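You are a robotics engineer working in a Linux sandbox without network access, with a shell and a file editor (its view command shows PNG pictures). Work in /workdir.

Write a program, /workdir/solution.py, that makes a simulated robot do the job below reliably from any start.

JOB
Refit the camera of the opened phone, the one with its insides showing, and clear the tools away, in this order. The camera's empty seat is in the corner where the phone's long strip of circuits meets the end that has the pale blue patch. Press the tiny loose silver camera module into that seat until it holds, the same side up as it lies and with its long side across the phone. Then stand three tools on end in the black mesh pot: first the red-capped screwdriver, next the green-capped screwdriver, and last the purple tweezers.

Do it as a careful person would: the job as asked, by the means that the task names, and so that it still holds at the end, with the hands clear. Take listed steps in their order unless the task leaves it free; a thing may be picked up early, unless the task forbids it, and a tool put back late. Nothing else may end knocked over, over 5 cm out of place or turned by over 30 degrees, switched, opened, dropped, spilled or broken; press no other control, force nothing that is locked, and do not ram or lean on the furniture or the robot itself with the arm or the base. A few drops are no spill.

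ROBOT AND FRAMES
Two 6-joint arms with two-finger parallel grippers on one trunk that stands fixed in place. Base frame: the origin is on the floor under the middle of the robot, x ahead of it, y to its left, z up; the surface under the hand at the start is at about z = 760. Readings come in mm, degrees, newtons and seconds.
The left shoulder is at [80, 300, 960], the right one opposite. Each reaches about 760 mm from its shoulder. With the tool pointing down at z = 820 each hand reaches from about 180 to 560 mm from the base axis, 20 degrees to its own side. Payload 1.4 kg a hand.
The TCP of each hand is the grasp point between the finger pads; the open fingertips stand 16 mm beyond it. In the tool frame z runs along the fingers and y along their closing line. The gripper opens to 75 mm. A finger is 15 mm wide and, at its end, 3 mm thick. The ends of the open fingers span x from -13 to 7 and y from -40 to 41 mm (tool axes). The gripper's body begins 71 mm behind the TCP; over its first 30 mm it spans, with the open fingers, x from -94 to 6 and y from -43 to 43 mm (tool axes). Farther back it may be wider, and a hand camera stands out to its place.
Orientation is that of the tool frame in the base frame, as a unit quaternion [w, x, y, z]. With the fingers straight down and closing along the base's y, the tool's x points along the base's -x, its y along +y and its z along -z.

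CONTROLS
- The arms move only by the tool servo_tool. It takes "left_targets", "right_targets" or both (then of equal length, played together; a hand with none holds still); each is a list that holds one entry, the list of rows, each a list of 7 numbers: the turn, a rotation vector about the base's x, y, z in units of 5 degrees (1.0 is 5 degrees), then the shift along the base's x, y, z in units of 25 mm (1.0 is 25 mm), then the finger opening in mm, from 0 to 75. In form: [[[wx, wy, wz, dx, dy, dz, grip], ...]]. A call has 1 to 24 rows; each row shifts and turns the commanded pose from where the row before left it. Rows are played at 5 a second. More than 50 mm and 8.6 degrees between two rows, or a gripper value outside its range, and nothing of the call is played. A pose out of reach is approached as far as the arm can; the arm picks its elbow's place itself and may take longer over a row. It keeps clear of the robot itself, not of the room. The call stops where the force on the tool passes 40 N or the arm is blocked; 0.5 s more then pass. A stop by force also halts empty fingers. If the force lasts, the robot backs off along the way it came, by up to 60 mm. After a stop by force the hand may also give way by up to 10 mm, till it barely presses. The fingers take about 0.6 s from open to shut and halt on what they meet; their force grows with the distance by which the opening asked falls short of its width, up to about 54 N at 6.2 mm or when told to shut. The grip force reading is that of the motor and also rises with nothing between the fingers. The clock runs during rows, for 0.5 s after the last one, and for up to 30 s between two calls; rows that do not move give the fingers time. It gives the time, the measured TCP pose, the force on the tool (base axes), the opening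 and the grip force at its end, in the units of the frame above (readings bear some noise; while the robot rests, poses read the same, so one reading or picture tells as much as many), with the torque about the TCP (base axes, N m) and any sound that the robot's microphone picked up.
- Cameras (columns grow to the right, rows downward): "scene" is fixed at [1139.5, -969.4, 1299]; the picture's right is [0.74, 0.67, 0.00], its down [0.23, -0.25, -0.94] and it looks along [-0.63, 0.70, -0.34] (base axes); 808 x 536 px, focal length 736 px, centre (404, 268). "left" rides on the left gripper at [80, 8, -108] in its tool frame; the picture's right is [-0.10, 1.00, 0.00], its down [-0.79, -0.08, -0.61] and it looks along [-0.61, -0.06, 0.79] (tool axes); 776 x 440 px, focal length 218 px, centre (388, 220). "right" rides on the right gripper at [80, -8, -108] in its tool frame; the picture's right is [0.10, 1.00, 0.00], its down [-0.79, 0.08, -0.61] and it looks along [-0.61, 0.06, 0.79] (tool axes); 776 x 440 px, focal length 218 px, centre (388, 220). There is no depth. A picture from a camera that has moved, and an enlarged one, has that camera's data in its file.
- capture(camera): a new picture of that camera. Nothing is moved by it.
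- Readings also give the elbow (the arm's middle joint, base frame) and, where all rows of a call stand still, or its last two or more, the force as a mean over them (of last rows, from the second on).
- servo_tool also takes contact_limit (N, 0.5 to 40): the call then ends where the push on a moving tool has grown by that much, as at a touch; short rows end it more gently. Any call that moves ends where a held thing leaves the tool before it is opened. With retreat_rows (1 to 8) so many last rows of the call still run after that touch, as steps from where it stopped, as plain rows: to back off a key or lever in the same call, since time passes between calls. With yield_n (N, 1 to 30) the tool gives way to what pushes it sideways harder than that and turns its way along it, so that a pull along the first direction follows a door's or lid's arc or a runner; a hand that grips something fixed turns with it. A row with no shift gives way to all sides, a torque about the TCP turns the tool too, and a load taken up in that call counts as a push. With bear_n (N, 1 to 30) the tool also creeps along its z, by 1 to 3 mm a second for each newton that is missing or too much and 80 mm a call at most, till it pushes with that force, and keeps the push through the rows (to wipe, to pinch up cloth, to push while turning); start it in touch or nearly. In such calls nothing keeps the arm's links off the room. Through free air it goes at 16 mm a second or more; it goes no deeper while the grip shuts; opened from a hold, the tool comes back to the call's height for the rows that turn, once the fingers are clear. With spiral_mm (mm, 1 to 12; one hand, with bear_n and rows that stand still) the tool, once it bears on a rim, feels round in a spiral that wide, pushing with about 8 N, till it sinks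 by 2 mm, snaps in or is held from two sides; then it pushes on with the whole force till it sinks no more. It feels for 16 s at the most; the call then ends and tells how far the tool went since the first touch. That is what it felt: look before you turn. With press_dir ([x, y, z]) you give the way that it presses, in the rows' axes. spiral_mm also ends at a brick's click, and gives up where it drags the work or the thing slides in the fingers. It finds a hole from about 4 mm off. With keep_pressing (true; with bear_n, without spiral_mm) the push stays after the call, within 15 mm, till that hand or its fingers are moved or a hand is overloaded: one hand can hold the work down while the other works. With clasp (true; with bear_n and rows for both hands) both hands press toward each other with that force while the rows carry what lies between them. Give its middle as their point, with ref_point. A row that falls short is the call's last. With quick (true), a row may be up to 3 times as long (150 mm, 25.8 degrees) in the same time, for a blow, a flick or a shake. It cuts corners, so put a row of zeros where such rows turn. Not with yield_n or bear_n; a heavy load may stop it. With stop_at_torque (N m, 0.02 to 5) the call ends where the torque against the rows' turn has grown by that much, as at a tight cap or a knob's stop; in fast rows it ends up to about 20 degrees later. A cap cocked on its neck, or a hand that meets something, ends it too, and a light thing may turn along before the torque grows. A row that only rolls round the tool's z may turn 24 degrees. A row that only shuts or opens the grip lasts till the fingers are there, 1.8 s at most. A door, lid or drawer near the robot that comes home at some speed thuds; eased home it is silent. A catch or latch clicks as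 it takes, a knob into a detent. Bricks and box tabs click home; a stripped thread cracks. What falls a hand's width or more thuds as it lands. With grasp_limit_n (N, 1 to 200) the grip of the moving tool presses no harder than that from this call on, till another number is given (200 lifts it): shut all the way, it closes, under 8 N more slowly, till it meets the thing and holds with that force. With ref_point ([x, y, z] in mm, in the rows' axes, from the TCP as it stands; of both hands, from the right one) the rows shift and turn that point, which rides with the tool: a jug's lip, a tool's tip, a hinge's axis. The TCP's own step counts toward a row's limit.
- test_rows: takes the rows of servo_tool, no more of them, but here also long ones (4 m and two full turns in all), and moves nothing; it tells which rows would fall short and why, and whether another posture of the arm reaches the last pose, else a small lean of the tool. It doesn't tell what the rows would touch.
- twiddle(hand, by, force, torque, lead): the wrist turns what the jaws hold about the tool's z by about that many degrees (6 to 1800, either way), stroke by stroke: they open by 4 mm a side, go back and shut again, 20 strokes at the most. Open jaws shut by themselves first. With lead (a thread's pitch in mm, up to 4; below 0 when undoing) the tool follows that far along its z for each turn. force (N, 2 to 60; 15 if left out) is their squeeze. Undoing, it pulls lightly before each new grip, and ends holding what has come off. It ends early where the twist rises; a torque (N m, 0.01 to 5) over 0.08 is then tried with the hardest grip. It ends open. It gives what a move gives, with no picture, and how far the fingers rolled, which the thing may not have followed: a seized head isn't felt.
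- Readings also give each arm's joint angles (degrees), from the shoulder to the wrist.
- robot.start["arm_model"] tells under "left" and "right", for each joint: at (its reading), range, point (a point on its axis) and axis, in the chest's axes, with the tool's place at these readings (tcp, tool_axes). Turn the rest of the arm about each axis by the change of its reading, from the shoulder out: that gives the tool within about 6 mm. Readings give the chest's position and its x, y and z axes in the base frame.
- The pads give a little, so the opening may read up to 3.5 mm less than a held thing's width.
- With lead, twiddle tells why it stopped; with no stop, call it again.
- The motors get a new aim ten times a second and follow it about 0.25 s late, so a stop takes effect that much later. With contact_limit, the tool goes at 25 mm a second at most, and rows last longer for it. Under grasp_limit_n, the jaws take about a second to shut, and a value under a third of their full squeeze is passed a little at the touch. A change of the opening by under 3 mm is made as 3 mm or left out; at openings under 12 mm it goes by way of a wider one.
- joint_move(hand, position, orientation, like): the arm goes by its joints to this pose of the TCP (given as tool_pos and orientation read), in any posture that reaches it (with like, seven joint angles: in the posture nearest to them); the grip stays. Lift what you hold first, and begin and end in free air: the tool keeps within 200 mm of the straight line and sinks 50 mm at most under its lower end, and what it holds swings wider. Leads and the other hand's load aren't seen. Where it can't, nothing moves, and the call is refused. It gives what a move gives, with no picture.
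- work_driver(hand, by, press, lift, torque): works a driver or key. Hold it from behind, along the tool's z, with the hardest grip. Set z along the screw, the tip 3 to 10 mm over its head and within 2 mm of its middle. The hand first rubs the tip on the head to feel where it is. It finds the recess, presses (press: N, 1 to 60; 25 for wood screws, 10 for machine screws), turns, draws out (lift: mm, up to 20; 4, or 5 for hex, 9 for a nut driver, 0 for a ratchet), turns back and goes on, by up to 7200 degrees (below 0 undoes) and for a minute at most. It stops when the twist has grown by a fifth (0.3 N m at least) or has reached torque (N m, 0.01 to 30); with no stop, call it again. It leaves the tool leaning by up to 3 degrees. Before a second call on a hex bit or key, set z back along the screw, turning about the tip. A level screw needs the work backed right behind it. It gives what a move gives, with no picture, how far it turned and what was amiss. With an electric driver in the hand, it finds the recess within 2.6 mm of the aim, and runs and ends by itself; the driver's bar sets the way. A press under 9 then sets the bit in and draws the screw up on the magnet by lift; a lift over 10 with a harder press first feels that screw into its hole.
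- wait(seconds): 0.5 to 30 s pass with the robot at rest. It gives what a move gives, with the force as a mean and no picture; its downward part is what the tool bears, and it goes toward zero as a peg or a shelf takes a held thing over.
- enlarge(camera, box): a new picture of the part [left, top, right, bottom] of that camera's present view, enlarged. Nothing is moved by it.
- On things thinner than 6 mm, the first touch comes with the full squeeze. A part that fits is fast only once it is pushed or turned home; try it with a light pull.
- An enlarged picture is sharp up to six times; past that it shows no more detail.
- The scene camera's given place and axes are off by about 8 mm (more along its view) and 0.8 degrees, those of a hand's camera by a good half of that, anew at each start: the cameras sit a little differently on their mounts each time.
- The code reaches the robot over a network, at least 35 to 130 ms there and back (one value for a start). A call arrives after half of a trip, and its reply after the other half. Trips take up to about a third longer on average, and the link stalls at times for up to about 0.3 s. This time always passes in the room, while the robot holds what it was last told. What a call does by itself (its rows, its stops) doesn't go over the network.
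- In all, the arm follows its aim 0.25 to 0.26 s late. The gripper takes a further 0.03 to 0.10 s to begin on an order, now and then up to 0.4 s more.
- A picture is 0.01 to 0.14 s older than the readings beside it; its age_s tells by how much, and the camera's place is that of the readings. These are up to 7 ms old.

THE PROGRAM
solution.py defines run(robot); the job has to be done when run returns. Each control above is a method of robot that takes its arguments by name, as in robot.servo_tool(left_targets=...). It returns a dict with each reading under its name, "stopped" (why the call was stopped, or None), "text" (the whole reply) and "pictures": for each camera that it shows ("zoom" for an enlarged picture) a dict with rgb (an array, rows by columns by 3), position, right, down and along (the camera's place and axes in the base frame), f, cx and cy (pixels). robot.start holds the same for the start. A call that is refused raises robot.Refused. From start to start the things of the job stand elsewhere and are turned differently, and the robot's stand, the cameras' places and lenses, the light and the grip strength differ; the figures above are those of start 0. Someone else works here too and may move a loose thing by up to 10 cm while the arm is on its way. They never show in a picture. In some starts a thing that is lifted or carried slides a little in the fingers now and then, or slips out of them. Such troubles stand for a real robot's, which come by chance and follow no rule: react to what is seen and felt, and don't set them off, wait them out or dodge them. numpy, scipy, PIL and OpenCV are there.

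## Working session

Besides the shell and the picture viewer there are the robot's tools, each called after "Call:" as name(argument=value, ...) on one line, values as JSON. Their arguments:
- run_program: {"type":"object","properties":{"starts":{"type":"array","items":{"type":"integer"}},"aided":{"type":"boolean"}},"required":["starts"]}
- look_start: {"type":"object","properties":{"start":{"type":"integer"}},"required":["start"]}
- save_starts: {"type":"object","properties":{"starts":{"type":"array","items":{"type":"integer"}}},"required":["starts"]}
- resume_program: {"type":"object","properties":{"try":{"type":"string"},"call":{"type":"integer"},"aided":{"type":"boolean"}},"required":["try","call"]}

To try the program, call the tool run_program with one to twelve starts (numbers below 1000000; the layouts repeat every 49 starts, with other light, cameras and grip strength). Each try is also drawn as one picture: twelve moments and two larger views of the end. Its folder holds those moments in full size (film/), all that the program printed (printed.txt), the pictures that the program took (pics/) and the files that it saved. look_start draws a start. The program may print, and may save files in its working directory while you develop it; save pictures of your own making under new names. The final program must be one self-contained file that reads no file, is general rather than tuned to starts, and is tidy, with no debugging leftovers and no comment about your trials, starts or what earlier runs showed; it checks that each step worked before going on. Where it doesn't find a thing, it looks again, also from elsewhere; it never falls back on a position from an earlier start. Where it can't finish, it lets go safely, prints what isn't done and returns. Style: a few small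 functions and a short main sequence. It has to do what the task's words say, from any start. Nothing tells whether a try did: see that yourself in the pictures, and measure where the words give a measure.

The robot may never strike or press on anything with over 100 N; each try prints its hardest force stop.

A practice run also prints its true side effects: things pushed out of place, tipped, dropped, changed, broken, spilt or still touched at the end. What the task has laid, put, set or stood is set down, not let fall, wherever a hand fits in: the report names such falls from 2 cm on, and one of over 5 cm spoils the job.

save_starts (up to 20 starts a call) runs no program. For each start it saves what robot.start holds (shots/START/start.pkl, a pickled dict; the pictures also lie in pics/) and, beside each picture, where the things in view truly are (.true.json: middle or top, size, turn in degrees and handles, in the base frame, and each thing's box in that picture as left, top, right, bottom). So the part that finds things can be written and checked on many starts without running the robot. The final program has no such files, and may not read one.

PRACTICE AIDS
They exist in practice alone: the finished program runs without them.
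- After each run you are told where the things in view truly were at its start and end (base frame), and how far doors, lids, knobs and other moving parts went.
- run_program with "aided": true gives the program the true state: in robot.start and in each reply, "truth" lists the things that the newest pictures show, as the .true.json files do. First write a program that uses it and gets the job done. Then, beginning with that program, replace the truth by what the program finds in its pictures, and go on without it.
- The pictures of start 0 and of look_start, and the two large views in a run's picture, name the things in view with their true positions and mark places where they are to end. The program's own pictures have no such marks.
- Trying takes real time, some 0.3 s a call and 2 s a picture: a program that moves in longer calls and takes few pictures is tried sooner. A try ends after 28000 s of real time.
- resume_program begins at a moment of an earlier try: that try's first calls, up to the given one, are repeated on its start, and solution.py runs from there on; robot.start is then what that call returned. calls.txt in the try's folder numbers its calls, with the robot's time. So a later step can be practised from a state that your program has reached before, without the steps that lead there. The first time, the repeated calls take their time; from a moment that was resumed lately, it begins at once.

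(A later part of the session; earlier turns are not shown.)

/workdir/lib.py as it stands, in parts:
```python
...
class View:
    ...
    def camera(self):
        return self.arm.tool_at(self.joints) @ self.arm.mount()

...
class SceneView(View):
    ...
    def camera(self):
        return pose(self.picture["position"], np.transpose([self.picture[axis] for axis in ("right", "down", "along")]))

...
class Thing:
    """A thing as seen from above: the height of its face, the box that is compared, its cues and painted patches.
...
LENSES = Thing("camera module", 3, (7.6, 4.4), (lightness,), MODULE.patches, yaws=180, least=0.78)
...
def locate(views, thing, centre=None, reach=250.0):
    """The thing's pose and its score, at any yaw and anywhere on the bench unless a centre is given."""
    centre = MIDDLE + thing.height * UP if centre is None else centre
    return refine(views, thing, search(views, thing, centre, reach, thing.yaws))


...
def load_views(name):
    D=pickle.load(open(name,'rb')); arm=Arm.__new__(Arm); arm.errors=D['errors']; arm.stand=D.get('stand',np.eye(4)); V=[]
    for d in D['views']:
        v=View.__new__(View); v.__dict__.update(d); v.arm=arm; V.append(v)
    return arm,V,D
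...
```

View /workdir/tmp/a.png

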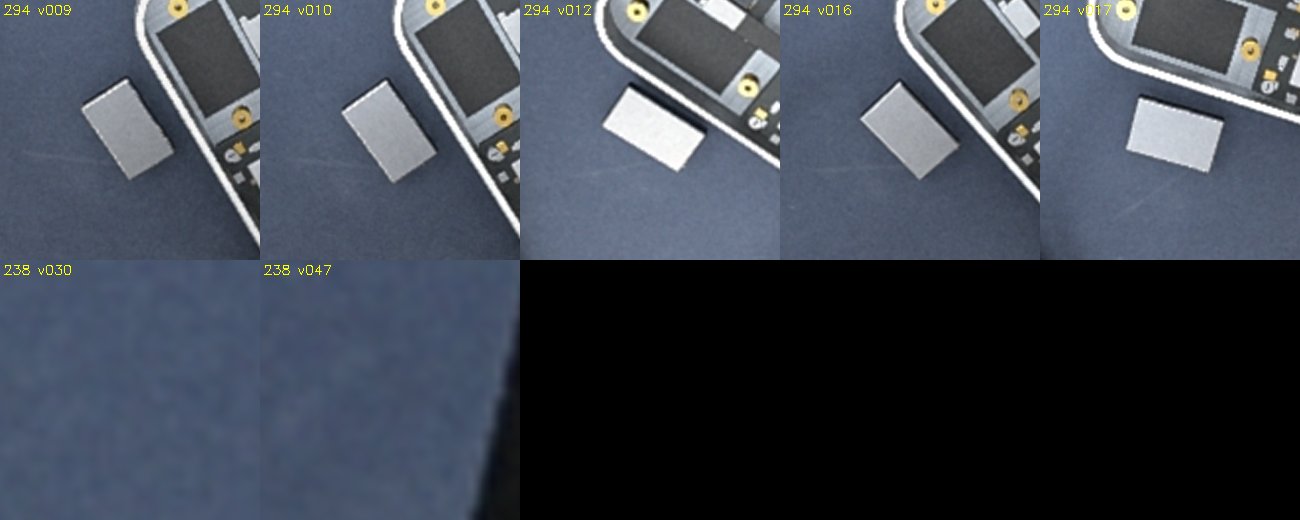

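```bash
cd /workdir
cat > t_back.py <<'E'
from lib import *
import glob
Ts=[Thing("b",3,h,c,[(-8,8,-5,5,0.3,(170,170,175))],180) for h,c in (((10,7),(lightness,warmth)),((10,7),(lightness,)),((11,8),(lightness,warmth)))]
for f in sorted(glob.glob('runs/032_start294/v*seek.pkl'))[:10]+sorted(glob.glob('runs/026_start238/v*seek.pkl'))[:10]+sorted(glob.glob('runs/02[23]*/v*seek.pkl'))[::9][:14]:
    arm,V,D=load_views(f); v=V[0]; c=v.camera(); ray=c[:3,:3]@np.linalg.inv(v.lens)@[388,220,1]; centre=c[:3,3]+ray*(765-c[2,3])/ray[2]
    o=[locate(V,t,centre,70) for t in Ts+[LENSES]]
    print(f[5:23],centre[:2].round(),' | '.join('%s %.2f'%(p[:2,3].round(),s) for p,s in o))
E
python t_back.py
```

```text
032_start294/v009_ [ 463. -214.] [ 480. -224.] 0.94 | [ 481. -224.] 0.93 | [ 480. -224.] 0.94 | [ 477. -174.] 0.57
032_start294/v010_ [ 474. -218.] [ 481. -223.] 0.94 | [ 481. -223.] 0.94 | [ 481. -223.] 0.94 | [ 477. -173.] 0.59
032_start294/v011_ [ 325. -208.] [ 359. -139.] 0.68 | [ 359. -139.] 0.64 | [ 359. -139.] 0.72 | [ 293. -153.] 0.57
032_start294/v012_ [ 419. -159.] [ 359. -138.] 0.74 | [ 359. -138.] 0.72 | [ 359. -138.] 0.77 | [ 414. -152.] 0.61
032_start294/v013_ [ 540. -169.] [ 461. -110.] 0.49 | [ 480. -192.] 0.71 | [ 509. -187.] 0.45 | [ 583. -197.] 0.57
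032_start294/v016_ [ 463. -214.] [ 481. -223.] 0.94 | [ 481. -223.] 0.93 | [ 481. -223.] 0.94 | [ 477. -173.] 0.59
032_start294/v017_ [ 474. -218.] [ 481. -222.] 0.94 | [ 481. -222.] 0.93 | [ 481. -222.] 0.94 | [ 478. -172.] 0.63
032_start294/v018_ [ 508. -341.] [ 491. -284.] 0.72 | [ 481. -371.] 0.66 | [ 491. -284.] 0.72 | [ 476. -302.] 0.59
032_start294/v019_ [ 419. -159.] [ 360. -141.] 0.80 | [ 360. -141.] 0.81 | [ 481. -222.] 0.89 | [ 408. -147.] 0.58
032_start294/v020_ [ 539. -168.] [ 481. -222.] 0.96 | [ 481. -222.] 0.95 | [ 481. -222.] 0.96 | [ 478. -172.] 0.59
026_start238/v009_ [420. -74.] [ 391. -108.] 0.56 | [393. -72.] 0.66 | [ 391. -110.] 0.56 | [388.  -2.] 0.58
026_start238/v010_ [ 503. -115.] [ 522. -131.] 0.90 | [ 522. -131.] 0.87 | [ 522. -131.] 0.90 | [ 571. -112.] 0.53
026_start238/v011_ [ 498. -327.] [ 443. -284.] 0.71 | [ 430. -265.] 0.74 | [ 443. -284.] 0.72 | [ 540. -359.] 0.60
026_start238/v012_ [ 400. -141.] [ 416. -202.] 0.67 | [393. -73.] 0.73 | [ 416. -202.] 0.71 | [379. -85.] 0.59
026_start238/v013_ [ 492. -170.] [ 522. -132.] 0.91 | [ 522. -132.] 0.90 | [ 522. -132.] 0.92 | [ 561. -174.] 0.58
026_start238/v016_ [421. -73.] [435. -71.] 0.49 | [393. -72.] 0.72 | [435. -71.] 0.52 | [380. -27.] 0.58
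026_start238/v017_ [ 502. -115.] [ 523. -130.] 0.92 | [ 523. -130.] 0.93 | [ 523. -130.] 0.93 | [451. -42.] 0.46
026_start238/v018_ [ 497. -328.] [ 443. -285.] 0.72 | [ 435. -308.] 0.76 | [ 425. -267.] 0.77 | [ 556. -323.] 0.65
026_start238/v019_ [ 400. -140.] [ 417. -202.] 0.68 | [394. -73.] 0.73 | [ 417. -202.] 0.72 | [379. -85.] 0.59
026_start238/v020_ [ 492. -170.] [ 522. -131.] 0.91 | [ 522. -131.] 0.91 | [ 522. -131.] 0.92 | [ 511. -197.] 0.58
022_start207/v010_ [ 325. -138.] [ 323. -124.] 0.49 | [ 323. -124.] 0.67 | [ 323. -124.] 0.50 | [ 252. -169.] 0.58
022_start207/v023_ [ 393. -157.] [ 423. -105.] 0.44 | [ 369. -107.] 0.68 | [ 323. -124.] 0.51 | [432. -93.] 0.57
022_start207/v036_ [ 445. -221.] [ 453. -138.] 0.69 | [ 469. -243.] 0.59 | [ 453. -138.] 0.73 | [ 509. -257.] 0.55
022_start207/v049_ [ 448. -382.] [ 397. -337.] 0.71 | [ 377. -319.] 0.74 | [ 397. -337.] 0.72 | [ 494. -412.] 0.60
022_start207/v064_ [ 325. -138.] [ 323. -124.] 0.49 | [ 323. -124.] 0.66 | [ 323. -124.] 0.51 | [ 380. -129.] 0.54
022_start207/v077_ [ 393. -158.] [ 453. -138.] 0.69 | [ 453. -138.] 0.67 | [ 453. -138.] 0.74 | [ 337. -179.] 0.57
022_start208/v016_ [ 406. -180.] [ 392. -122.] 0.46 | [ 459. -180.] 0.57 | [ 327. -167.] 0.53 | [ 361. -224.] 0.95
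022_start208/v037_ [ 406. -180.] [ 467. -185.] 0.00 | [ 360. -206.] 0.57 | [ 468. -185.] 0.00 | [ 359. -222.] 0.81
022_start208/v058_ [ 405. -180.] [ 392. -123.] 0.45 | [ 359. -206.] 0.63 | [ 391. -121.] 0.47 | [ 359. -222.] 0.81
022_start208/v079_ [ 406. -180.] [ 323. -154.] 0.66 | [ 396. -132.] 0.55 | [ 323. -155.] 0.64 | [ 358. -220.] 0.89
022_start210/v026_ [ 375. -147.] [364. -83.] 0.69 | [363. -83.] 0.68 | [363. -84.] 0.75 | [ 389. -203.] 0.60
022_start210/v039_ [ 360. -199.] [ 334. -210.] 0.58 | [ 374. -214.] 0.71 | [ 334. -210.] 0.57 | [ 320. -246.] 0.50
022_start210/v052_ [ 505. -344.] [ 485. -287.] 0.71 | [ 543. -304.] 0.67 | [ 485. -287.] 0.72 | [ 464. -306.] 0.60
022_start210/v067_ [ 347. -211.] [ 333. -210.] 0.55 | [ 374. -214.] 0.74 | [ 334. -210.] 0.55 | [ 298. -177.] 0.60
```

```bash
cd /workdir && ls && wc -l src/*.py && cat final.sh build.sh && cat src/a_geometry.py src/b_arm.py
```

```text
ba.py
build.sh
cam.txt
crop.py
devlib.py
ed.py
final.sh
fit.py
kin.py
lg.sh
lib.py
mk.sh
mos.py
pics
runs
sab.txt
sheet.py
shots
show.py
slips.py
solution.py
src
start0
stats.py
t_back.py
t_cal.py
t_cal2.py
t_cal3.py
t_carry.py
t_clut.py
t_clut2.py
t_crop.py
t_depth.py
t_false.py
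t_find.py
t_find2.py
t_gate.py
t_inpot.py
t_lev.py
t_lev2.py
t_mask.py
t_mod.py
t_mos.py
t_ph.py
t_ph2.py
t_phone.py
t_plan.py
t_posts.py
t_pot.py
t_relief.py
t_scene.py
t_scene2.py
t_seat2.py
t_seatlog.py
t_shape.py
t_sur.py
t_tilt.py
t_vox.py
t_vox2.py
t_vox3.py
tmp
tools_truth.py
  123 src/a_geometry.py
  219 src/b_arm.py
   88 src/c_calibrate.py
  138 src/d_find.py
   25 src/dev.py
  280 src/e_bench.py
  242 src/f_job.py
 1115 total
#!/bin/bash
# final build: the parts without their #D lines
cd /workdir; cat src/[a-y]_*.py | grep -v '#D$' > solution.py
#!/bin/bash
# dev build: library parts + dev helpers + stdin
cd /workdir; cat src/[a-y]_*.py src/dev.py > lib.py; cat lib.py - > solution.py
"""Refit the phone's camera module, then stand three tools in the mesh pot (right arm only).

The arm first calibrates itself from pictures of its hand camera. Each step then starts from new pictures of the bench,
finds its things by drawn templates, plans a grip that clears the pot and the wall, and is repeated until it is seen
(or, for the module, heard) to be done. Poses are 4 x 4 matrices in the base frame (mm); angles are in degrees.
"""
from collections import namedtuple
from contextlib import suppress
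from functools import cache, lru_cache
from itertools import product

import cv2
import numpy as np
from scipy.ndimage import maximum_filter
from scipy.optimize import least_squares, minimize
from scipy.spatial import ConvexHull
from scipy.spatial.transform import Rotation

TABLE = 760.0
MIDDLE = np.array([480.0, -250.0, TABLE])
UP = np.array([0.0, 0.0, 1.0])

# The arm: base of the first joint, link lengths, wrist centre to TCP, joint ranges.
ARM_BASE = np.array([60.0, -300.0, 960.0])
SHOULDER, UPPER_ARM, FOREARM, WRIST, ELBOW_ZERO = 20.0, 264.0, 252.3, 74.0, 13.75
WRIST_TO_TCP = np.array([44.0, 0.0, 166.4])
JOINT_RANGE = np.array([[-148, -88, 20, -88, 2, -118], [173, 118, 175, 88, 178, 118]])


class Failed(Exception):
    """A step did not work."""


class Unseen(Failed):
    """A picture does not show what it should."""


class Stopped(Failed):
    """The robot ended a move early."""


# ---------------------------------------------------------------- geometry

def turn(axes, angles):
    return Rotation.from_euler(axes, angles, degrees=True).as_matrix()


def pose(position, rotation=np.eye(3)):
    matrix = np.eye(4)
    matrix[:3, :3], matrix[:3, 3] = rotation, position
    return matrix


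def apply(matrix, points):
    return np.asarray(points, float) @ matrix[:3, :3].T + matrix[:3, 3]


def shifted(matrix, by):
    return pose(by) @ matrix


def pointing(yaw=0.0, pitch=0.0, lean=0.0):
    """Fingers down, then pitched forward (away from the camera), leant sideways and turned by yaw."""
    return turn("ZXY", [yaw, lean, 180 - pitch])


def yaw_of(matrix):
    return np.degrees(np.arctan2(matrix[1, 0], matrix[0, 0]))


def bearing_of(place):
    """The direction in which the arm reaches out to the place."""
    return np.degrees(np.arctan2(place[1, 3] - ARM_BASE[1], place[0, 3] - ARM_BASE[0]))


def joints_of(tool):
    """Joint angles for a pose of the TCP; where the arm is too short, the elbow's is out of range."""
    x, _, z = tool[:3, :3].T
    wrist = apply(tool, -WRIST_TO_TCP) - ARM_BASE
    swing = np.arctan2(wrist[1], wrist[0])
    out, side = np.array([np.cos(swing), np.sin(swing), 0]), np.array([-np.sin(swing), np.cos(swing), 0])
    pitch = np.arctan2(z @ out, -z[2])
    reach = wrist @ out - SHOULDER - WRIST * np.sin(pitch)
    height = wrist[2] + WRIST * np.cos(pitch)
    cos_bend = (reach ** 2 + height ** 2 - UPPER_ARM ** 2 - FOREARM ** 2) / (2 * UPPER_ARM * FOREARM)
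    bend = np.arccos(np.clip(cos_bend, -1, 1))
    lift = np.arctan2(reach, height) - np.arctan2(FOREARM * np.sin(bend), UPPER_ARM + FOREARM * np.cos(bend))
    elbow = bend + np.radians(ELBOW_ZERO)
    back = -out * np.cos(pitch) - UP * np.sin(pitch)
    roll = np.arctan2(np.cross(back, x) @ z, back @ x)
    return np.degrees([swing, lift, elbow, np.pi - lift - elbow - pitch, np.arccos(np.clip(z @ side, -1, 1)), roll])


def pose_of(joints):
    swing, lift, elbow, flex, side, roll = joints
    pitch = 180 - lift - elbow - flex
    wrist = (turn("y", lift) @ UP * UPPER_ARM + turn("y", lift + elbow - ELBOW_ZERO) @ UP * FOREARM
             - turn("y", -pitch) @ UP * WRIST + [SHOULDER, 0, 0])
    rotation = turn("ZY", [swing, 180 - pitch]) @ turn("XZ", [side - 90, roll])
    return pose(ARM_BASE + turn("z", swing) @ wrist + rotation @ WRIST_TO_TCP, rotation)


def reachable(tool, margin=2.0):
    joints = joints_of(tool)
    return bool(np.all(joints > JOINT_RANGE[0] + margin) and np.all(joints < JOINT_RANGE[1] - margin))


def spin_between(start, goal):
    """The turn about the vertical from one pose of the hand to another, the way round that the wrist allows."""
    spin, by_joints = yaw_of(goal @ np.linalg.inv(start)), (joints_of(goal) - joints_of(start)) @ [1, 0, 0, 0, 0, -1]
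    return spin + 360 * round((by_joints - spin) / 360)


def way(start, goal, step=25.0):
    """Poses up to the goal: the TCP on a straight line, the wrist turning by the way its joints allow."""
    first, last, shift = joints_of(start), joints_of(goal), goal[:3, 3] - start[:3, 3]
    count = int(max(np.linalg.norm(shift) / step, np.abs(last - first).sum() / 7)) + 1
    shares = np.arange(1, count + 1) / count
    by_joints = [pose_of(first + share * (last - first)) for share in shares]
    straight = [pose(start[:3, 3] + share * shift, on_way[:3, :3]) for share, on_way in zip(shares, by_joints)]
    return straight if all(reachable(on_way, 0.5) for on_way in straight) else by_joints


# ---------------------------------------------------------------- the arm and its camera

CAMERA_MOUNT = pose([79.8, -7.7, -107.8], turn("ZYX", [84.4, 0.0, -37.7]))
JOINT_PLAY = np.array([0.16, 0.03, 0.01, 0.01, 0.05, 0.035])
# Spread of the errors that calibrate() finds: five joint zeros, camera shift, camera turn, wrist sag.
ERROR_SPREAD = np.array([1.0, 1.0, 2.0, 2.0, 2.5, 3.5, 3.5, 3.5, 0.4, 0.4, 0.4, 0.1])


@cache
def hand_parts(opening):
    """Corners of the hand's convex parts in the tool frame: fingers, finger roots, body, motor, camera."""
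    def prism(outline, side):
        return [(x, side * (opening / 2 + y), z) for x, z, thick in outline for y in (0, thick)]

    def box(xs, ys, zs):
        return [(x, y, z) for x in xs for y in ys for z in zs]

    blade = [(6, 16, 3), (-8, 16, 3), (-13, 4, 6), (-52, -40, 18), (-52, -66, 26), (8, -66, 26), (7, 0, 8)]
    root = [(-52, -40, 18), (-92, -52, 26), (-92, -66, 26), (-52, -66, 26)]
    camera = [turn("y", angle) @ [21, y, 0] + [80, -8, -112] for angle in range(0, 360, 45) for y in (-16, 16)]
    return [np.array(part, float) for part in (
        prism(blade, 1), prism(blade, -1), prism(root, 1), prism(root, -1), box((-94, 6), (-45, 45), (-90, -66)),
        box((-90, -12), (-32, 32), (-200, -90)), camera)]


class View:
    """A picture of the hand's camera, with the joint angles at which it was taken."""

    def __init__(self, arm, picture):
        self.arm, self.rgb, self.joints, self.opening = arm, picture["rgb"], arm.joints + arm.play, arm.opening
        focal, column, row = picture["f"], picture["cx"] - 0.5, picture["cy"] - 0.5
        self.lens = np.array([[focal, 0, column], [0, focal, row], [0, 0, 1]])

    def camera(self):
        return self.arm.tool_at(self.joints) @ self.arm.mount()

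    def pixels(self, points):
        seen = apply(np.linalg.inv(self.camera()), points) @ self.lens.T
        return seen[..., :2] / np.maximum(seen[..., 2:], 1e-3)

    def parts_in_view(self):
        return [apply(self.arm.tool_at(self.joints), np.maximum(part, -140)) for part in hand_parts(self.opening)[:-1]]

    @lru_cache(32)
    def clear_of_robot(self, margin):
        mask = np.full(self.rgb.shape[:2], 255, np.uint8)
        for part in self.parts_in_view():
            cv2.fillConvexPoly(mask, cv2.convexHull(self.pixels(part).clip(-1e4, 1e4).astype(np.int32)), 0)
        return cv2.erode(mask, np.ones((3, 3)), iterations=max(1, round(margin * self.lens[0, 0] / 130)))

    def sample(self, grid, margin=2.0):
        """The colours seen at a grid of points; nan where the robot hides them or they are out of view."""
        where = self.pixels(grid).astype(np.float32)
        colours = cv2.remap(self.rgb, where, None, cv2.INTER_LINEAR).astype(np.float32)
        colours[cv2.remap(self.clear_of_robot(margin), where, None, cv2.INTER_NEAREST) == 0] = np.nan
        return colours


class SceneView(View):
    """A new picture of the fixed camera."""

    def __init__(self, arm):
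        self.picture = arm.robot.capture(camera="scene")["pictures"]["scene"]
        super().__init__(arm, self.picture)

    def camera(self):
        return pose(self.picture["position"], np.transpose([self.picture[axis] for axis in ("right", "down", "along")]))

    def parts_in_view(self):
        tool, (swing, lift) = self.arm.tool_at(self.joints), self.joints[:2]
        elbow = ARM_BASE + turn("ZY", [swing, lift]) @ UP * UPPER_ARM
        wrist = apply(tool, -WRIST_TO_TCP - [[0, 0, WRIST], [0, 0, 0]])
        return [[ARM_BASE, elbow], [elbow, *wrist], *(apply(tool, part) for part in hand_parts(self.opening))]


class Arm:
    """The right arm, moved and read in true poses rather than in the motors' readings."""

    def __init__(self, robot):
        self.robot, self.errors, self.stand = robot, np.zeros(len(ERROR_SPREAD)), np.eye(4)
        self.joints, self.play, self.grip, self.heard, self.stopped_at = None, np.zeros(6), 75.0, "", None
        self.note(robot.start)

    def note(self, reply):
        w, x, y, z = reply["right_orientation"]
        self.reading = pose(reply["right_tool_pos"], Rotation.from_quat([x, y, z, w]).as_matrix())
        joints = joints_of(self.reading)
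        if self.joints is not None:
            self.play = np.clip(self.play - (joints - self.joints), -JOINT_PLAY, JOINT_PLAY)
        self.joints, self.opening = joints, reply["right_gripper_width"]
        self.clock, self.reply = reply["clock"], reply  #D
        self.heard += " ".join(line for line in reply["text"].splitlines() if line.startswith("heard"))

    def joint_errors(self, joints):
        """What the joints' zeros and the arm's weight add to the angles that the motors read."""
        _, lift, elbow, flex, side, _ = np.radians(joints)
        pitch = np.pi - lift - elbow - flex
        hand = np.sin(pitch) * (1.0 + 0.55 * np.sin(side))
        forearm = hand + 5.8 * np.sin(lift + elbow - np.radians(ELBOW_ZERO))
        sag = np.array([0, 0.04 * (forearm + 9.2 * np.sin(lift)), 0.02 * forearm,
                        0.33 * hand + 0.1 * np.tanh(30 * hand), 0.6 * np.cos(pitch) * np.cos(side), 0])
        return np.r_[0, self.errors[:5]] + sag * (1 + self.errors[11])

    def tool_at(self, joints):
        return self.stand @ pose_of(joints + self.joint_errors(joints))

    def tool(self):
        return self.tool_at(self.joints + self.play)

    def mount(self):
        return CAMERA_MOUNT @ pose(self.errors[5:8], turn("xyz", self.errors[8:11]))

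    def reading_for(self, tool):
        joints = joints_of(np.linalg.inv(self.stand) @ tool)
        return pose_of(joints - self.joint_errors(joints))

    def reaches(self, tool, margin=3.0):
        return reachable(np.linalg.inv(self.stand) @ tool, 0.0) and reachable(self.reading_for(tool), margin)

    def holding(self):
        return self.grip == 0 and self.opening > 1.5

    def play_rows(self, steps, **options):
        """Play steps of (turn in degrees, shift in mm)."""
        rows = [[*(step[:3] / 5), *(step[3:] / 25), self.grip] for step in np.array(steps, float)]
        for first in range(0, len(rows), 24):
            reply = self.robot.servo_tool(right_targets=[np.array(rows[first:first + 24]).tolist()], **options)
            self.note(reply)
            if reply["stopped"]:
                self.note(self.robot.wait(seconds=1.0))
                self.stopped_at = self.tool()
                raise Stopped(reply["stopped"].split(";")[0])

    def follow(self, readings, **options):
        """Play a path, with a new call wherever the first joint turns back, so as to keep track of its play."""
        path = [self.reading, *readings]
        steps = [np.r_[Rotation.from_matrix(b[:3, :3] @ a[:3, :3].T).as_rotvec(degrees=True), b[:3, 3] - a[:3, 3]]
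                 for a, b in zip(path, readings)]
        leftward = np.diff([joints_of(reading)[0] for reading in path]) > 0
        for leg in np.split(np.array(steps), np.flatnonzero(np.diff(leftward)) + 1):
            self.play_rows(leg, **options)

    def move(self, *tools, step=25.0, **options):
        """Go through the poses without a stop."""
        if not all(self.reaches(tool, 0.5) for tool in tools):
            raise Failed("a pose is out of reach")
        stops = [self.reading, *map(self.reading_for, tools)]
        self.follow([on_way for start, goal in zip(stops, stops[1:]) for on_way in way(start, goal, step)], **options)

    def settle(self, tool, within, tries=12, **options):
        """Come to rest at a pose despite the joints' friction."""
        for attempt in range(tries):
            now = self.tool()
            miss = tool[:3, 3] - now[:3, 3]
            askew = Rotation.from_matrix(tool[:3, :3] @ now[:3, :3].T).magnitude() > np.radians(1.5 + within / 4)
            log("   settle", within, attempt, miss, askew) if within < 2 else 0  #D
            if not askew and np.linalg.norm(miss * [1, 1, 0.4]) < within * (1 + attempt / 12):
                return
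            if askew or np.linalg.norm(miss) > 6:
                self.move(tool, step=25.0 if within > 5 else 12.0, **options)
            else:
                self.nudge(miss)

    def nudge(self, by):
        """A small shift by the three big joints alone, since the wrist's joints move in jerks."""
        rates = [(pose_of(self.joints + 0.1 * unit) - self.reading)[:3, 3] / 0.1 for unit in np.eye(6)[:3]]
        self.follow([pose_of(self.joints + np.r_[np.linalg.solve(np.transpose(rates), by), 0, 0, 0])])

    def touch(self, tool):
        """Come down on a surface near the pose, in steps so as not to drift aside, and return the miss."""
        self.settle(shifted(tool, 9 * UP), 1.5, 5)
        for _ in range(5):
            miss = (tool - self.tool())[:3, 3]
            log("   step", -miss, self.reply["right_wrist_force"])  #D
            if miss[2] > -2.5:
                break
            self.nudge([*miss[:2], -2.5])
        self.bear(3)
        log("touch", (self.tool() - tool)[:3, 3])  #D
        return (self.tool() - tool)[:3, 3]

    def bear(self, force, rows=6, wipe=(0, 0)):
        """Creep down until the fingertips push with this force, and wipe by that much a row."""
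        self.play_rows([[0, 0, 0, *wipe, 0]] * rows, bear_n=force, press_dir=[0, 0, -1])
        log("   bear", force, "tip", apply(self.tool(), [0, 0, 16]), "w", self.opening, self.reply["right_wrist_force"], odd(self.reply))  #D

    def set_grip(self, opening, **options):
        if opening != self.grip:
            self.grip = float(opening)
            self.play_rows(np.zeros((3, 6)), **options)

    def look(self, at=None, zoom=1.0):
        """A picture from the hand's camera once the arm rests, enlarged about the point `at` if that is given."""
        for _ in range(6):
            before = self.joints
            self.note(self.robot.wait(seconds=0.5))
            log("   still moving", self.joints - before) if np.abs(self.joints - before).max() >= 0.2 else 0  #D
            if np.abs(self.joints - before).max() < 0.2:
                break
        if at is None:
            return View(self, self.robot.capture(camera="right")["pictures"]["right"])
        whole = View(self, self.robot.start["pictures"]["right"])
        size = np.array(whole.rgb.shape[1::-1])
        corner = np.clip(whole.pixels(at) - size / zoom / 2, 0, size - size / zoom - 0.01)
        reply = self.robot.enlarge(camera="right", box=[*corner.tolist(), *(corner + size / zoom).tolist()])
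        return View(self, reply["pictures"]["zoom"])


def level_grid(centre, half, step, yaw=0.0):
    """Points of a level rectangle about centre; rows run along its x, columns along its y."""
    xs, ys = (step * np.arange(-round(h / step), round(h / step) + 1) for h in np.broadcast_to(half, 2))
    return apply(pose(centre, turn("z", yaw)), np.stack(np.meshgrid(xs, ys, [0.0], indexing="ij"), -1)[:, :, 0])


@cache
def bench_grid(height, step=1.0):
    return level_grid(MIDDLE + height * UP, [280, 300], step)
```

```bash
cd /workdir && cat src/c_calibrate.py src/d_find.py
```

```text
# ---------------------------------------------------------------- calibration

# x, y, z, yaw, pitch, lean: views of the whole bench from well above the pot, with every joint turned both ways.
SURVEY = [(340, -330, 900, 0, -10, -15), (330, -170, 900, 0, 0, 15), (390, -120, 900, 80, 0, 0),
          (470, -150, 930, 20, 15, -20), (570, -150, 950, 15, 30, 0), (540, -230, 930, -60, 10, 20),
          (420, -230, 900, -80, 0, 0), (420, -260, 900, 0, 35, 0), (570, -330, 950, -10, 25, 15),
          (480, -390, 910, -60, 10, 0), (490, -300, 900, 70, 10, -10), (450, -250, 890, 0, 0, 0)]


def features(view):
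    """SIFT features of the view seen from above: places on the bench, descriptors and rays in the camera."""
    grid = bench_grid(4.0)
    image = view.sample(grid, margin=12).mean(2)
    usable = cv2.erode(np.isfinite(image).astype(np.uint8), np.ones((9, 9)))
    sift = cv2.SIFT_create(1200, contrastThreshold=0.02, enable_precise_upscale=True)
    keys, descriptors = sift.detectAndCompute(np.nan_to_num(image).astype(np.uint8), usable)
    places = grid[0, 0] + np.array([(key.pt[1], key.pt[0], 0) for key in keys]).reshape(-1, 3)
    return places[:, :2], descriptors, apply(np.linalg.inv(view.camera()), places)


def matched_rays(views):
    """Pairs of views that show the same spot, and the two rays to it."""
    found, pairs, rays = [features(view) for view in views], [], []
    for i, j in zip(*np.triu_indices(len(views), 1)):
        if min(len(found[i][0]), len(found[j][0])) < 15:
            continue
        nearest = cv2.BFMatcher().knnMatch(found[i][1], found[j][1], k=2)
        good = np.array([(a.queryIdx, a.trainIdx) for a, b in nearest if a.distance < 0.75 * b.distance])
        if len(good) < 12:
            continue
        good = good[cv2.findHomography(found[i][0][good[:, 0]], found[j][0][good[:, 1]], cv2.RANSAC, 2.5)[1][:, 0] > 0]
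        if len(good) >= 12:
            pairs += [(i, j)] * len(good)
            rays += [(found[i][2][a], found[j][2][b]) for a, b in good]
    if len(pairs) < 200:
        raise Failed("the camera shows too little of the bench")
    return np.array(pairs), np.array(rays) / np.linalg.norm(rays, axis=2, keepdims=True)


def cross_rays(views, pairs, rays):
    """Where the paired rays come closest, and by how many pixels they miss each other."""
    cameras = np.array([view.camera() for view in views])[pairs]
    a, b = np.einsum("nkij,nkj->kni", cameras[..., :3, :3], rays)
    base, normal = cameras[:, 1, :3, 3] - cameras[:, 0, :3, 3], np.cross(a, b)
    along = (np.cross(base, b) * normal).sum(1) / (normal ** 2).sum(1)
    miss = (normal * base).sum(1) / np.linalg.norm(np.c_[np.cross(a, base), np.cross(b, base)], axis=1)
    return cameras[:, 0, :3, 3] + a * along[:, None], miss * views[0].lens[0, 0]


def levelling(spots):
    """The small tilt and lift of the arm's stand that put the spots, mostly on flat things, onto the bench."""
    def stand(x):
        return pose(ARM_BASE + x[2] * UP, turn("xy", x[:2])) @ pose(-ARM_BASE)

    def heights(x):
        return apply(stand(x), spots[np.abs(spots[:, 2] - TABLE) < 40])[:, 2] - TABLE - 2.7

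    x = np.zeros(3)
    for loss in ("soft_l1", "cauchy"):
        x = least_squares(heights, x, loss=loss, f_scale=2.0).x
    if np.hypot(*x[:2]) > 5 or (np.abs(heights(x)) < 3).sum() < 100:
        raise Failed("the pictures show no level bench")
    return stand(x)


def calibrate(arm, views):
    """Find the errors of the joints and the camera's mount that make all views agree."""
    pairs, rays = matched_rays(views)

    def residuals(errors):
        arm.errors = errors
        return np.r_[cross_rays(views, pairs, rays)[1], errors / ERROR_SPREAD]

    for tolerance in (4.0, 0.3):
        arm.errors = least_squares(residuals, arm.errors.copy(), loss="cauchy", f_scale=tolerance).x
    spots, miss = cross_rays(views, pairs, rays)
    arm.stand = levelling(spots[np.abs(miss) < 0.5]) @ arm.stand


def survey(arm):
    arm.set_grip(0)
    views = []
    for x, y, z, *angles in SURVEY:
        arm.move(pose([x, y, z], pointing(*angles)))
        views.append(arm.look())
    return views


# ---------------------------------------------------------------- finding things

MAT, STEEL, BOARD = (75, 85, 105), (185, 187, 190), (52, 52, 50)
FLOOR, LENS, PURPLE = (140, 146, 152), (30, 30, 32), (185, 110, 220)


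def tint(*weights):
    """A cue that mixes red, green and blue on a scale where the light's strength and colour only add a constant."""
    return lambda image, step: cv2.GaussianBlur(np.float32(np.log(image + 12.0) @ weights), (3, 3), 0.7)


lightness, redness, greenness, warmth = tint(0.33, 0.33, 0.33), tint(1, -1, 0), tint(-0.5, 1, -0.5), tint(0.5, 0.5, -1)


def outlines(image, step):
    """A cue for edges and thin lines, be they light or dark."""
    return cv2.GaussianBlur(np.sqrt(np.hypot(*np.gradient(lightness(image, step)))), None, 1.5 / step)


class Thing:
    """A thing as seen from above: the height of its face, the box that is compared, its cues and painted patches.

    A patch is (x from, x to, y from, y to, corner radius, colour); a tool's working end points along its +x.
    The relief tells by such rectangles how high the thing stands in the fingers' way.
    """

    def __init__(self, name, height, half, cues, patches, yaws=360, least=0.6):
        self.name, self.height, self.half, self.cues, self.patches = name, height, half, cues, patches
        self.step, self.least = min(2.7, np.sqrt(np.prod(half)) / 13), least
        self.yaws = np.arange(0, yaws, 100 * self.step / max(half))
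        self.relief = [(-half[0] - 3, half[0] + 3, -half[1] - 2, half[1] + 2, 1)]

    def drawn(self, step):
        spots = level_grid([0, 0, 0], self.half, step)[..., :2]
        image = np.zeros(spots.shape[:2] + (3,)) + MAT
        for x0, x1, y0, y1, radius, colour in self.patches:
            beyond = np.abs(spots - [(x0 + x1) / 2, (y0 + y1) / 2]) - [(x1 - x0) / 2 - radius, (y1 - y0) / 2 - radius]
            distance = np.linalg.norm(np.maximum(beyond, 0), axis=2) + np.minimum(beyond.max(2), 0) - radius
            image += np.clip(0.5 - distance / (1.5 * step), 0, 1)[..., None] * (colour - image)
        return image


def screwdriver(name, cap, cue):
    return Thing(name, 7, (68, 12), (lightness, cue), [
        (37, 63, -1.2, 1.2, 0, (110, 110, 110)), (10, 38, -3.8, 3.8, 0, STEEL), (-54, 22, -4.7, 4.7, 0, STEEL),
        (-63, -52, -9.7, 9.7, 4, cap)])


PHONE = Thing("phone", 3, (82, 42), (lightness, outlines), [
    (-77.5, 77.5, -37, 37, 9, STEEL), (-75.5, 75.5, -35, 35, 7, FLOOR), (-60.5, 48, 13.5, 34, 0, BOARD),
    (48.5, 74.5, -33, 34, 3, BOARD), (-75.5, -53.5, -32, 6, 1, BOARD), (-73.6, -61.3, 10.2, 27.8, 0, BOARD),
    (-25.5, -2, 15, 33, 0, STEEL), (2.5, 14.5, 26, 33, 0, FLOOR), (-38.5, -18.5, -14, 7, 4, (155, 170, 195)),
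    (-71.5, -62.5, -13, -1, 0, STEEL), (-60.5, -57, -29, -10, 0, FLOOR), (53.5, 67.5, 13, 25, 0, (165, 140, 105)),
    (50.5, 58.5, -7, 4, 0, FLOOR), (67.5, 74.5, -4, 6, 0, FLOOR)], least=0.5)
PHONE.relief = [(-84, 84, -44, 44, 1), (-78, 78, -38, 38, 7), (-74, 74, -34, 34, 1.5), (-59, 74, 13, 34, 4.5),
                (48, 74, -34, 34, 4.5), (-74, -53, -34, 8, 4.5)]
SEAT_IN_PHONE = pose([-67.5, 19, 0], turn("z", 90))
SEAT = Thing("seat", 1, (10.4, 7.2), (lightness,), [
    (-20, 20, -20, 20, 0, FLOOR), (-8.8, 8.8, -6.15, 6.15, 0, BOARD)], yaws=180)
MODULE = Thing("camera module", 3, (12, 9), (lightness, warmth), [
    (-8, 8, -5, 5, 0.8, (140, 138, 135)), (-6.7, -1.3, -2.7, 2.7, 2.7, LENS), (1.3, 6.7, -2.7, 2.7, 2.7, LENS)],
    yaws=180, least=0.56)
LENSES = Thing("camera module", 3, (7.6, 4.4), (lightness,), MODULE.patches, yaws=180, least=0.78)
POT = Thing("pot", 6, (50, 50), (warmth,), [
    (-40, 40, -40, 40, 40, (45, 44, 41)), (-36, 36, -36, 36, 36, (60, 59, 55))], yaws=1, least=0.72)
RED = screwdriver("red-capped screwdriver", (175, 45, 55), redness)
GREEN = screwdriver("green-capped screwdriver", (110, 165, 70), greenness)
TWEEZERS = Thing("pair of purple tweezers", 5, (68, 12), (outlines, greenness), [
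    (0, 42, -5.5, -3, 0, BOARD), (0, 42, 3, 5.5, 0, BOARD), (40, 60, -3, 3, 0, BOARD),
    (-64, -50, -3.3, 3.3, 3.3, PURPLE), (-57, -40, -5.3, 5.3, 5, PURPLE), (-47, 0, -7.3, 7.3, 7, PURPLE),
    (-10, 7, -6.2, 6.2, 2, PURPLE)])


def mosaic(views, grid):
    """The median of the colours that the views show at a grid of points."""
    samples = np.sort([view.sample(grid) for view in views], axis=0)
    count = np.isfinite(samples).sum(0, keepdims=True)
    return (np.take_along_axis(samples, (count - 1) // 2, 0) + np.take_along_axis(samples, count // 2, 0))[0] / 2


def likeness(image, template):
    seen = np.isfinite(image)
    return max(0.0, np.corrcoef(image[seen], template[seen])[0, 1]) if seen.mean() > 0.3 else 0.0


def search(views, thing, centre, reach, yaws):
    """The pose within reach of centre, at one of the yaws, at which the views look most like the thing."""
    step = thing.step
    grid = level_grid(centre, reach + max(thing.half), step)
    seen, drawn = mosaic(views, grid), thing.drawn(step)
    seen = np.where(np.isfinite(seen), seen, np.nanmedian(seen, axis=(0, 1)))
    pairs = [(cue(seen, step), cue(drawn, step)) for cue in thing.cues]
    middle, best = (len(seen) - 1) / 2, (-1.0, pose(centre))
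    for yaw in yaws:
        spin = cv2.getRotationMatrix2D((middle, middle), -yaw, 1)
        scores = [cv2.matchTemplate(cv2.warpAffine(image, spin, image.shape, borderMode=cv2.BORDER_REPLICATE), template,
                                    cv2.TM_CCOEFF_NORMED).clip(0) for image, template in pairs]
        _, score, _, corner = cv2.minMaxLoc(np.prod(scores, axis=0))
        if score > best[0]:
            offset = step * (np.array(corner[::-1]) + (np.array(drawn.shape[:2]) - 1) / 2 - middle)
            best = score, pose(grid.mean((0, 1)), turn("z", yaw)) @ pose([*offset, 0])
    return best[1]


def refine(views, thing, guess):
    """The pose near guess that fits the views best, and how well it does (1 at most)."""
    step = max(thing.half) / 80
    templates, flat = [cue(thing.drawn(step), step) for cue in thing.cues], level_grid([0, 0, 0], thing.half, step)

    def moved(x):
        return guess @ pose([x[0], x[1], 0], turn("z", np.degrees(x[2] / max(thing.half))))

    def misfit(x):
        seen = mosaic(views, apply(moved(x), flat))
        scores = [likeness(cue(seen, step), template) for cue, template in zip(thing.cues, templates)]
        return -np.prod(scores) ** (1 / len(scores))

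    options = dict(initial_simplex=2 * step * np.r_[np.zeros((1, 3)), np.eye(3)], xatol=step / 10, fatol=1e-3)
    best = minimize(misfit, np.zeros(3), method="Nelder-Mead", options=options)
    return moved(best.x), -best.fun


def locate(views, thing, centre=None, reach=250.0):
    """The thing's pose and its score, at any yaw and anywhere on the bench unless a centre is given."""
    centre = MIDDLE + thing.height * UP if centre is None else centre
    return refine(views, thing, search(views, thing, centre, reach, thing.yaws))


def confirm(view, thing, expected, least, reach=9.0):
    """The exact pose of a thing that has to be seen about where it is expected."""
    place, score = refine([view], thing, search([view], thing, expected[:3, 3], reach, [yaw_of(expected)]))
    log("confirm", thing.name, fmt(np.linalg.inv(expected) @ place), score)  #D
    dump([view], "confirm")  #D
    if score < least or np.linalg.norm((place - expected)[:3, 3]) > 1.5 * reach:
        raise Unseen(f"the {thing.name} is not where it should be")
    return place
```

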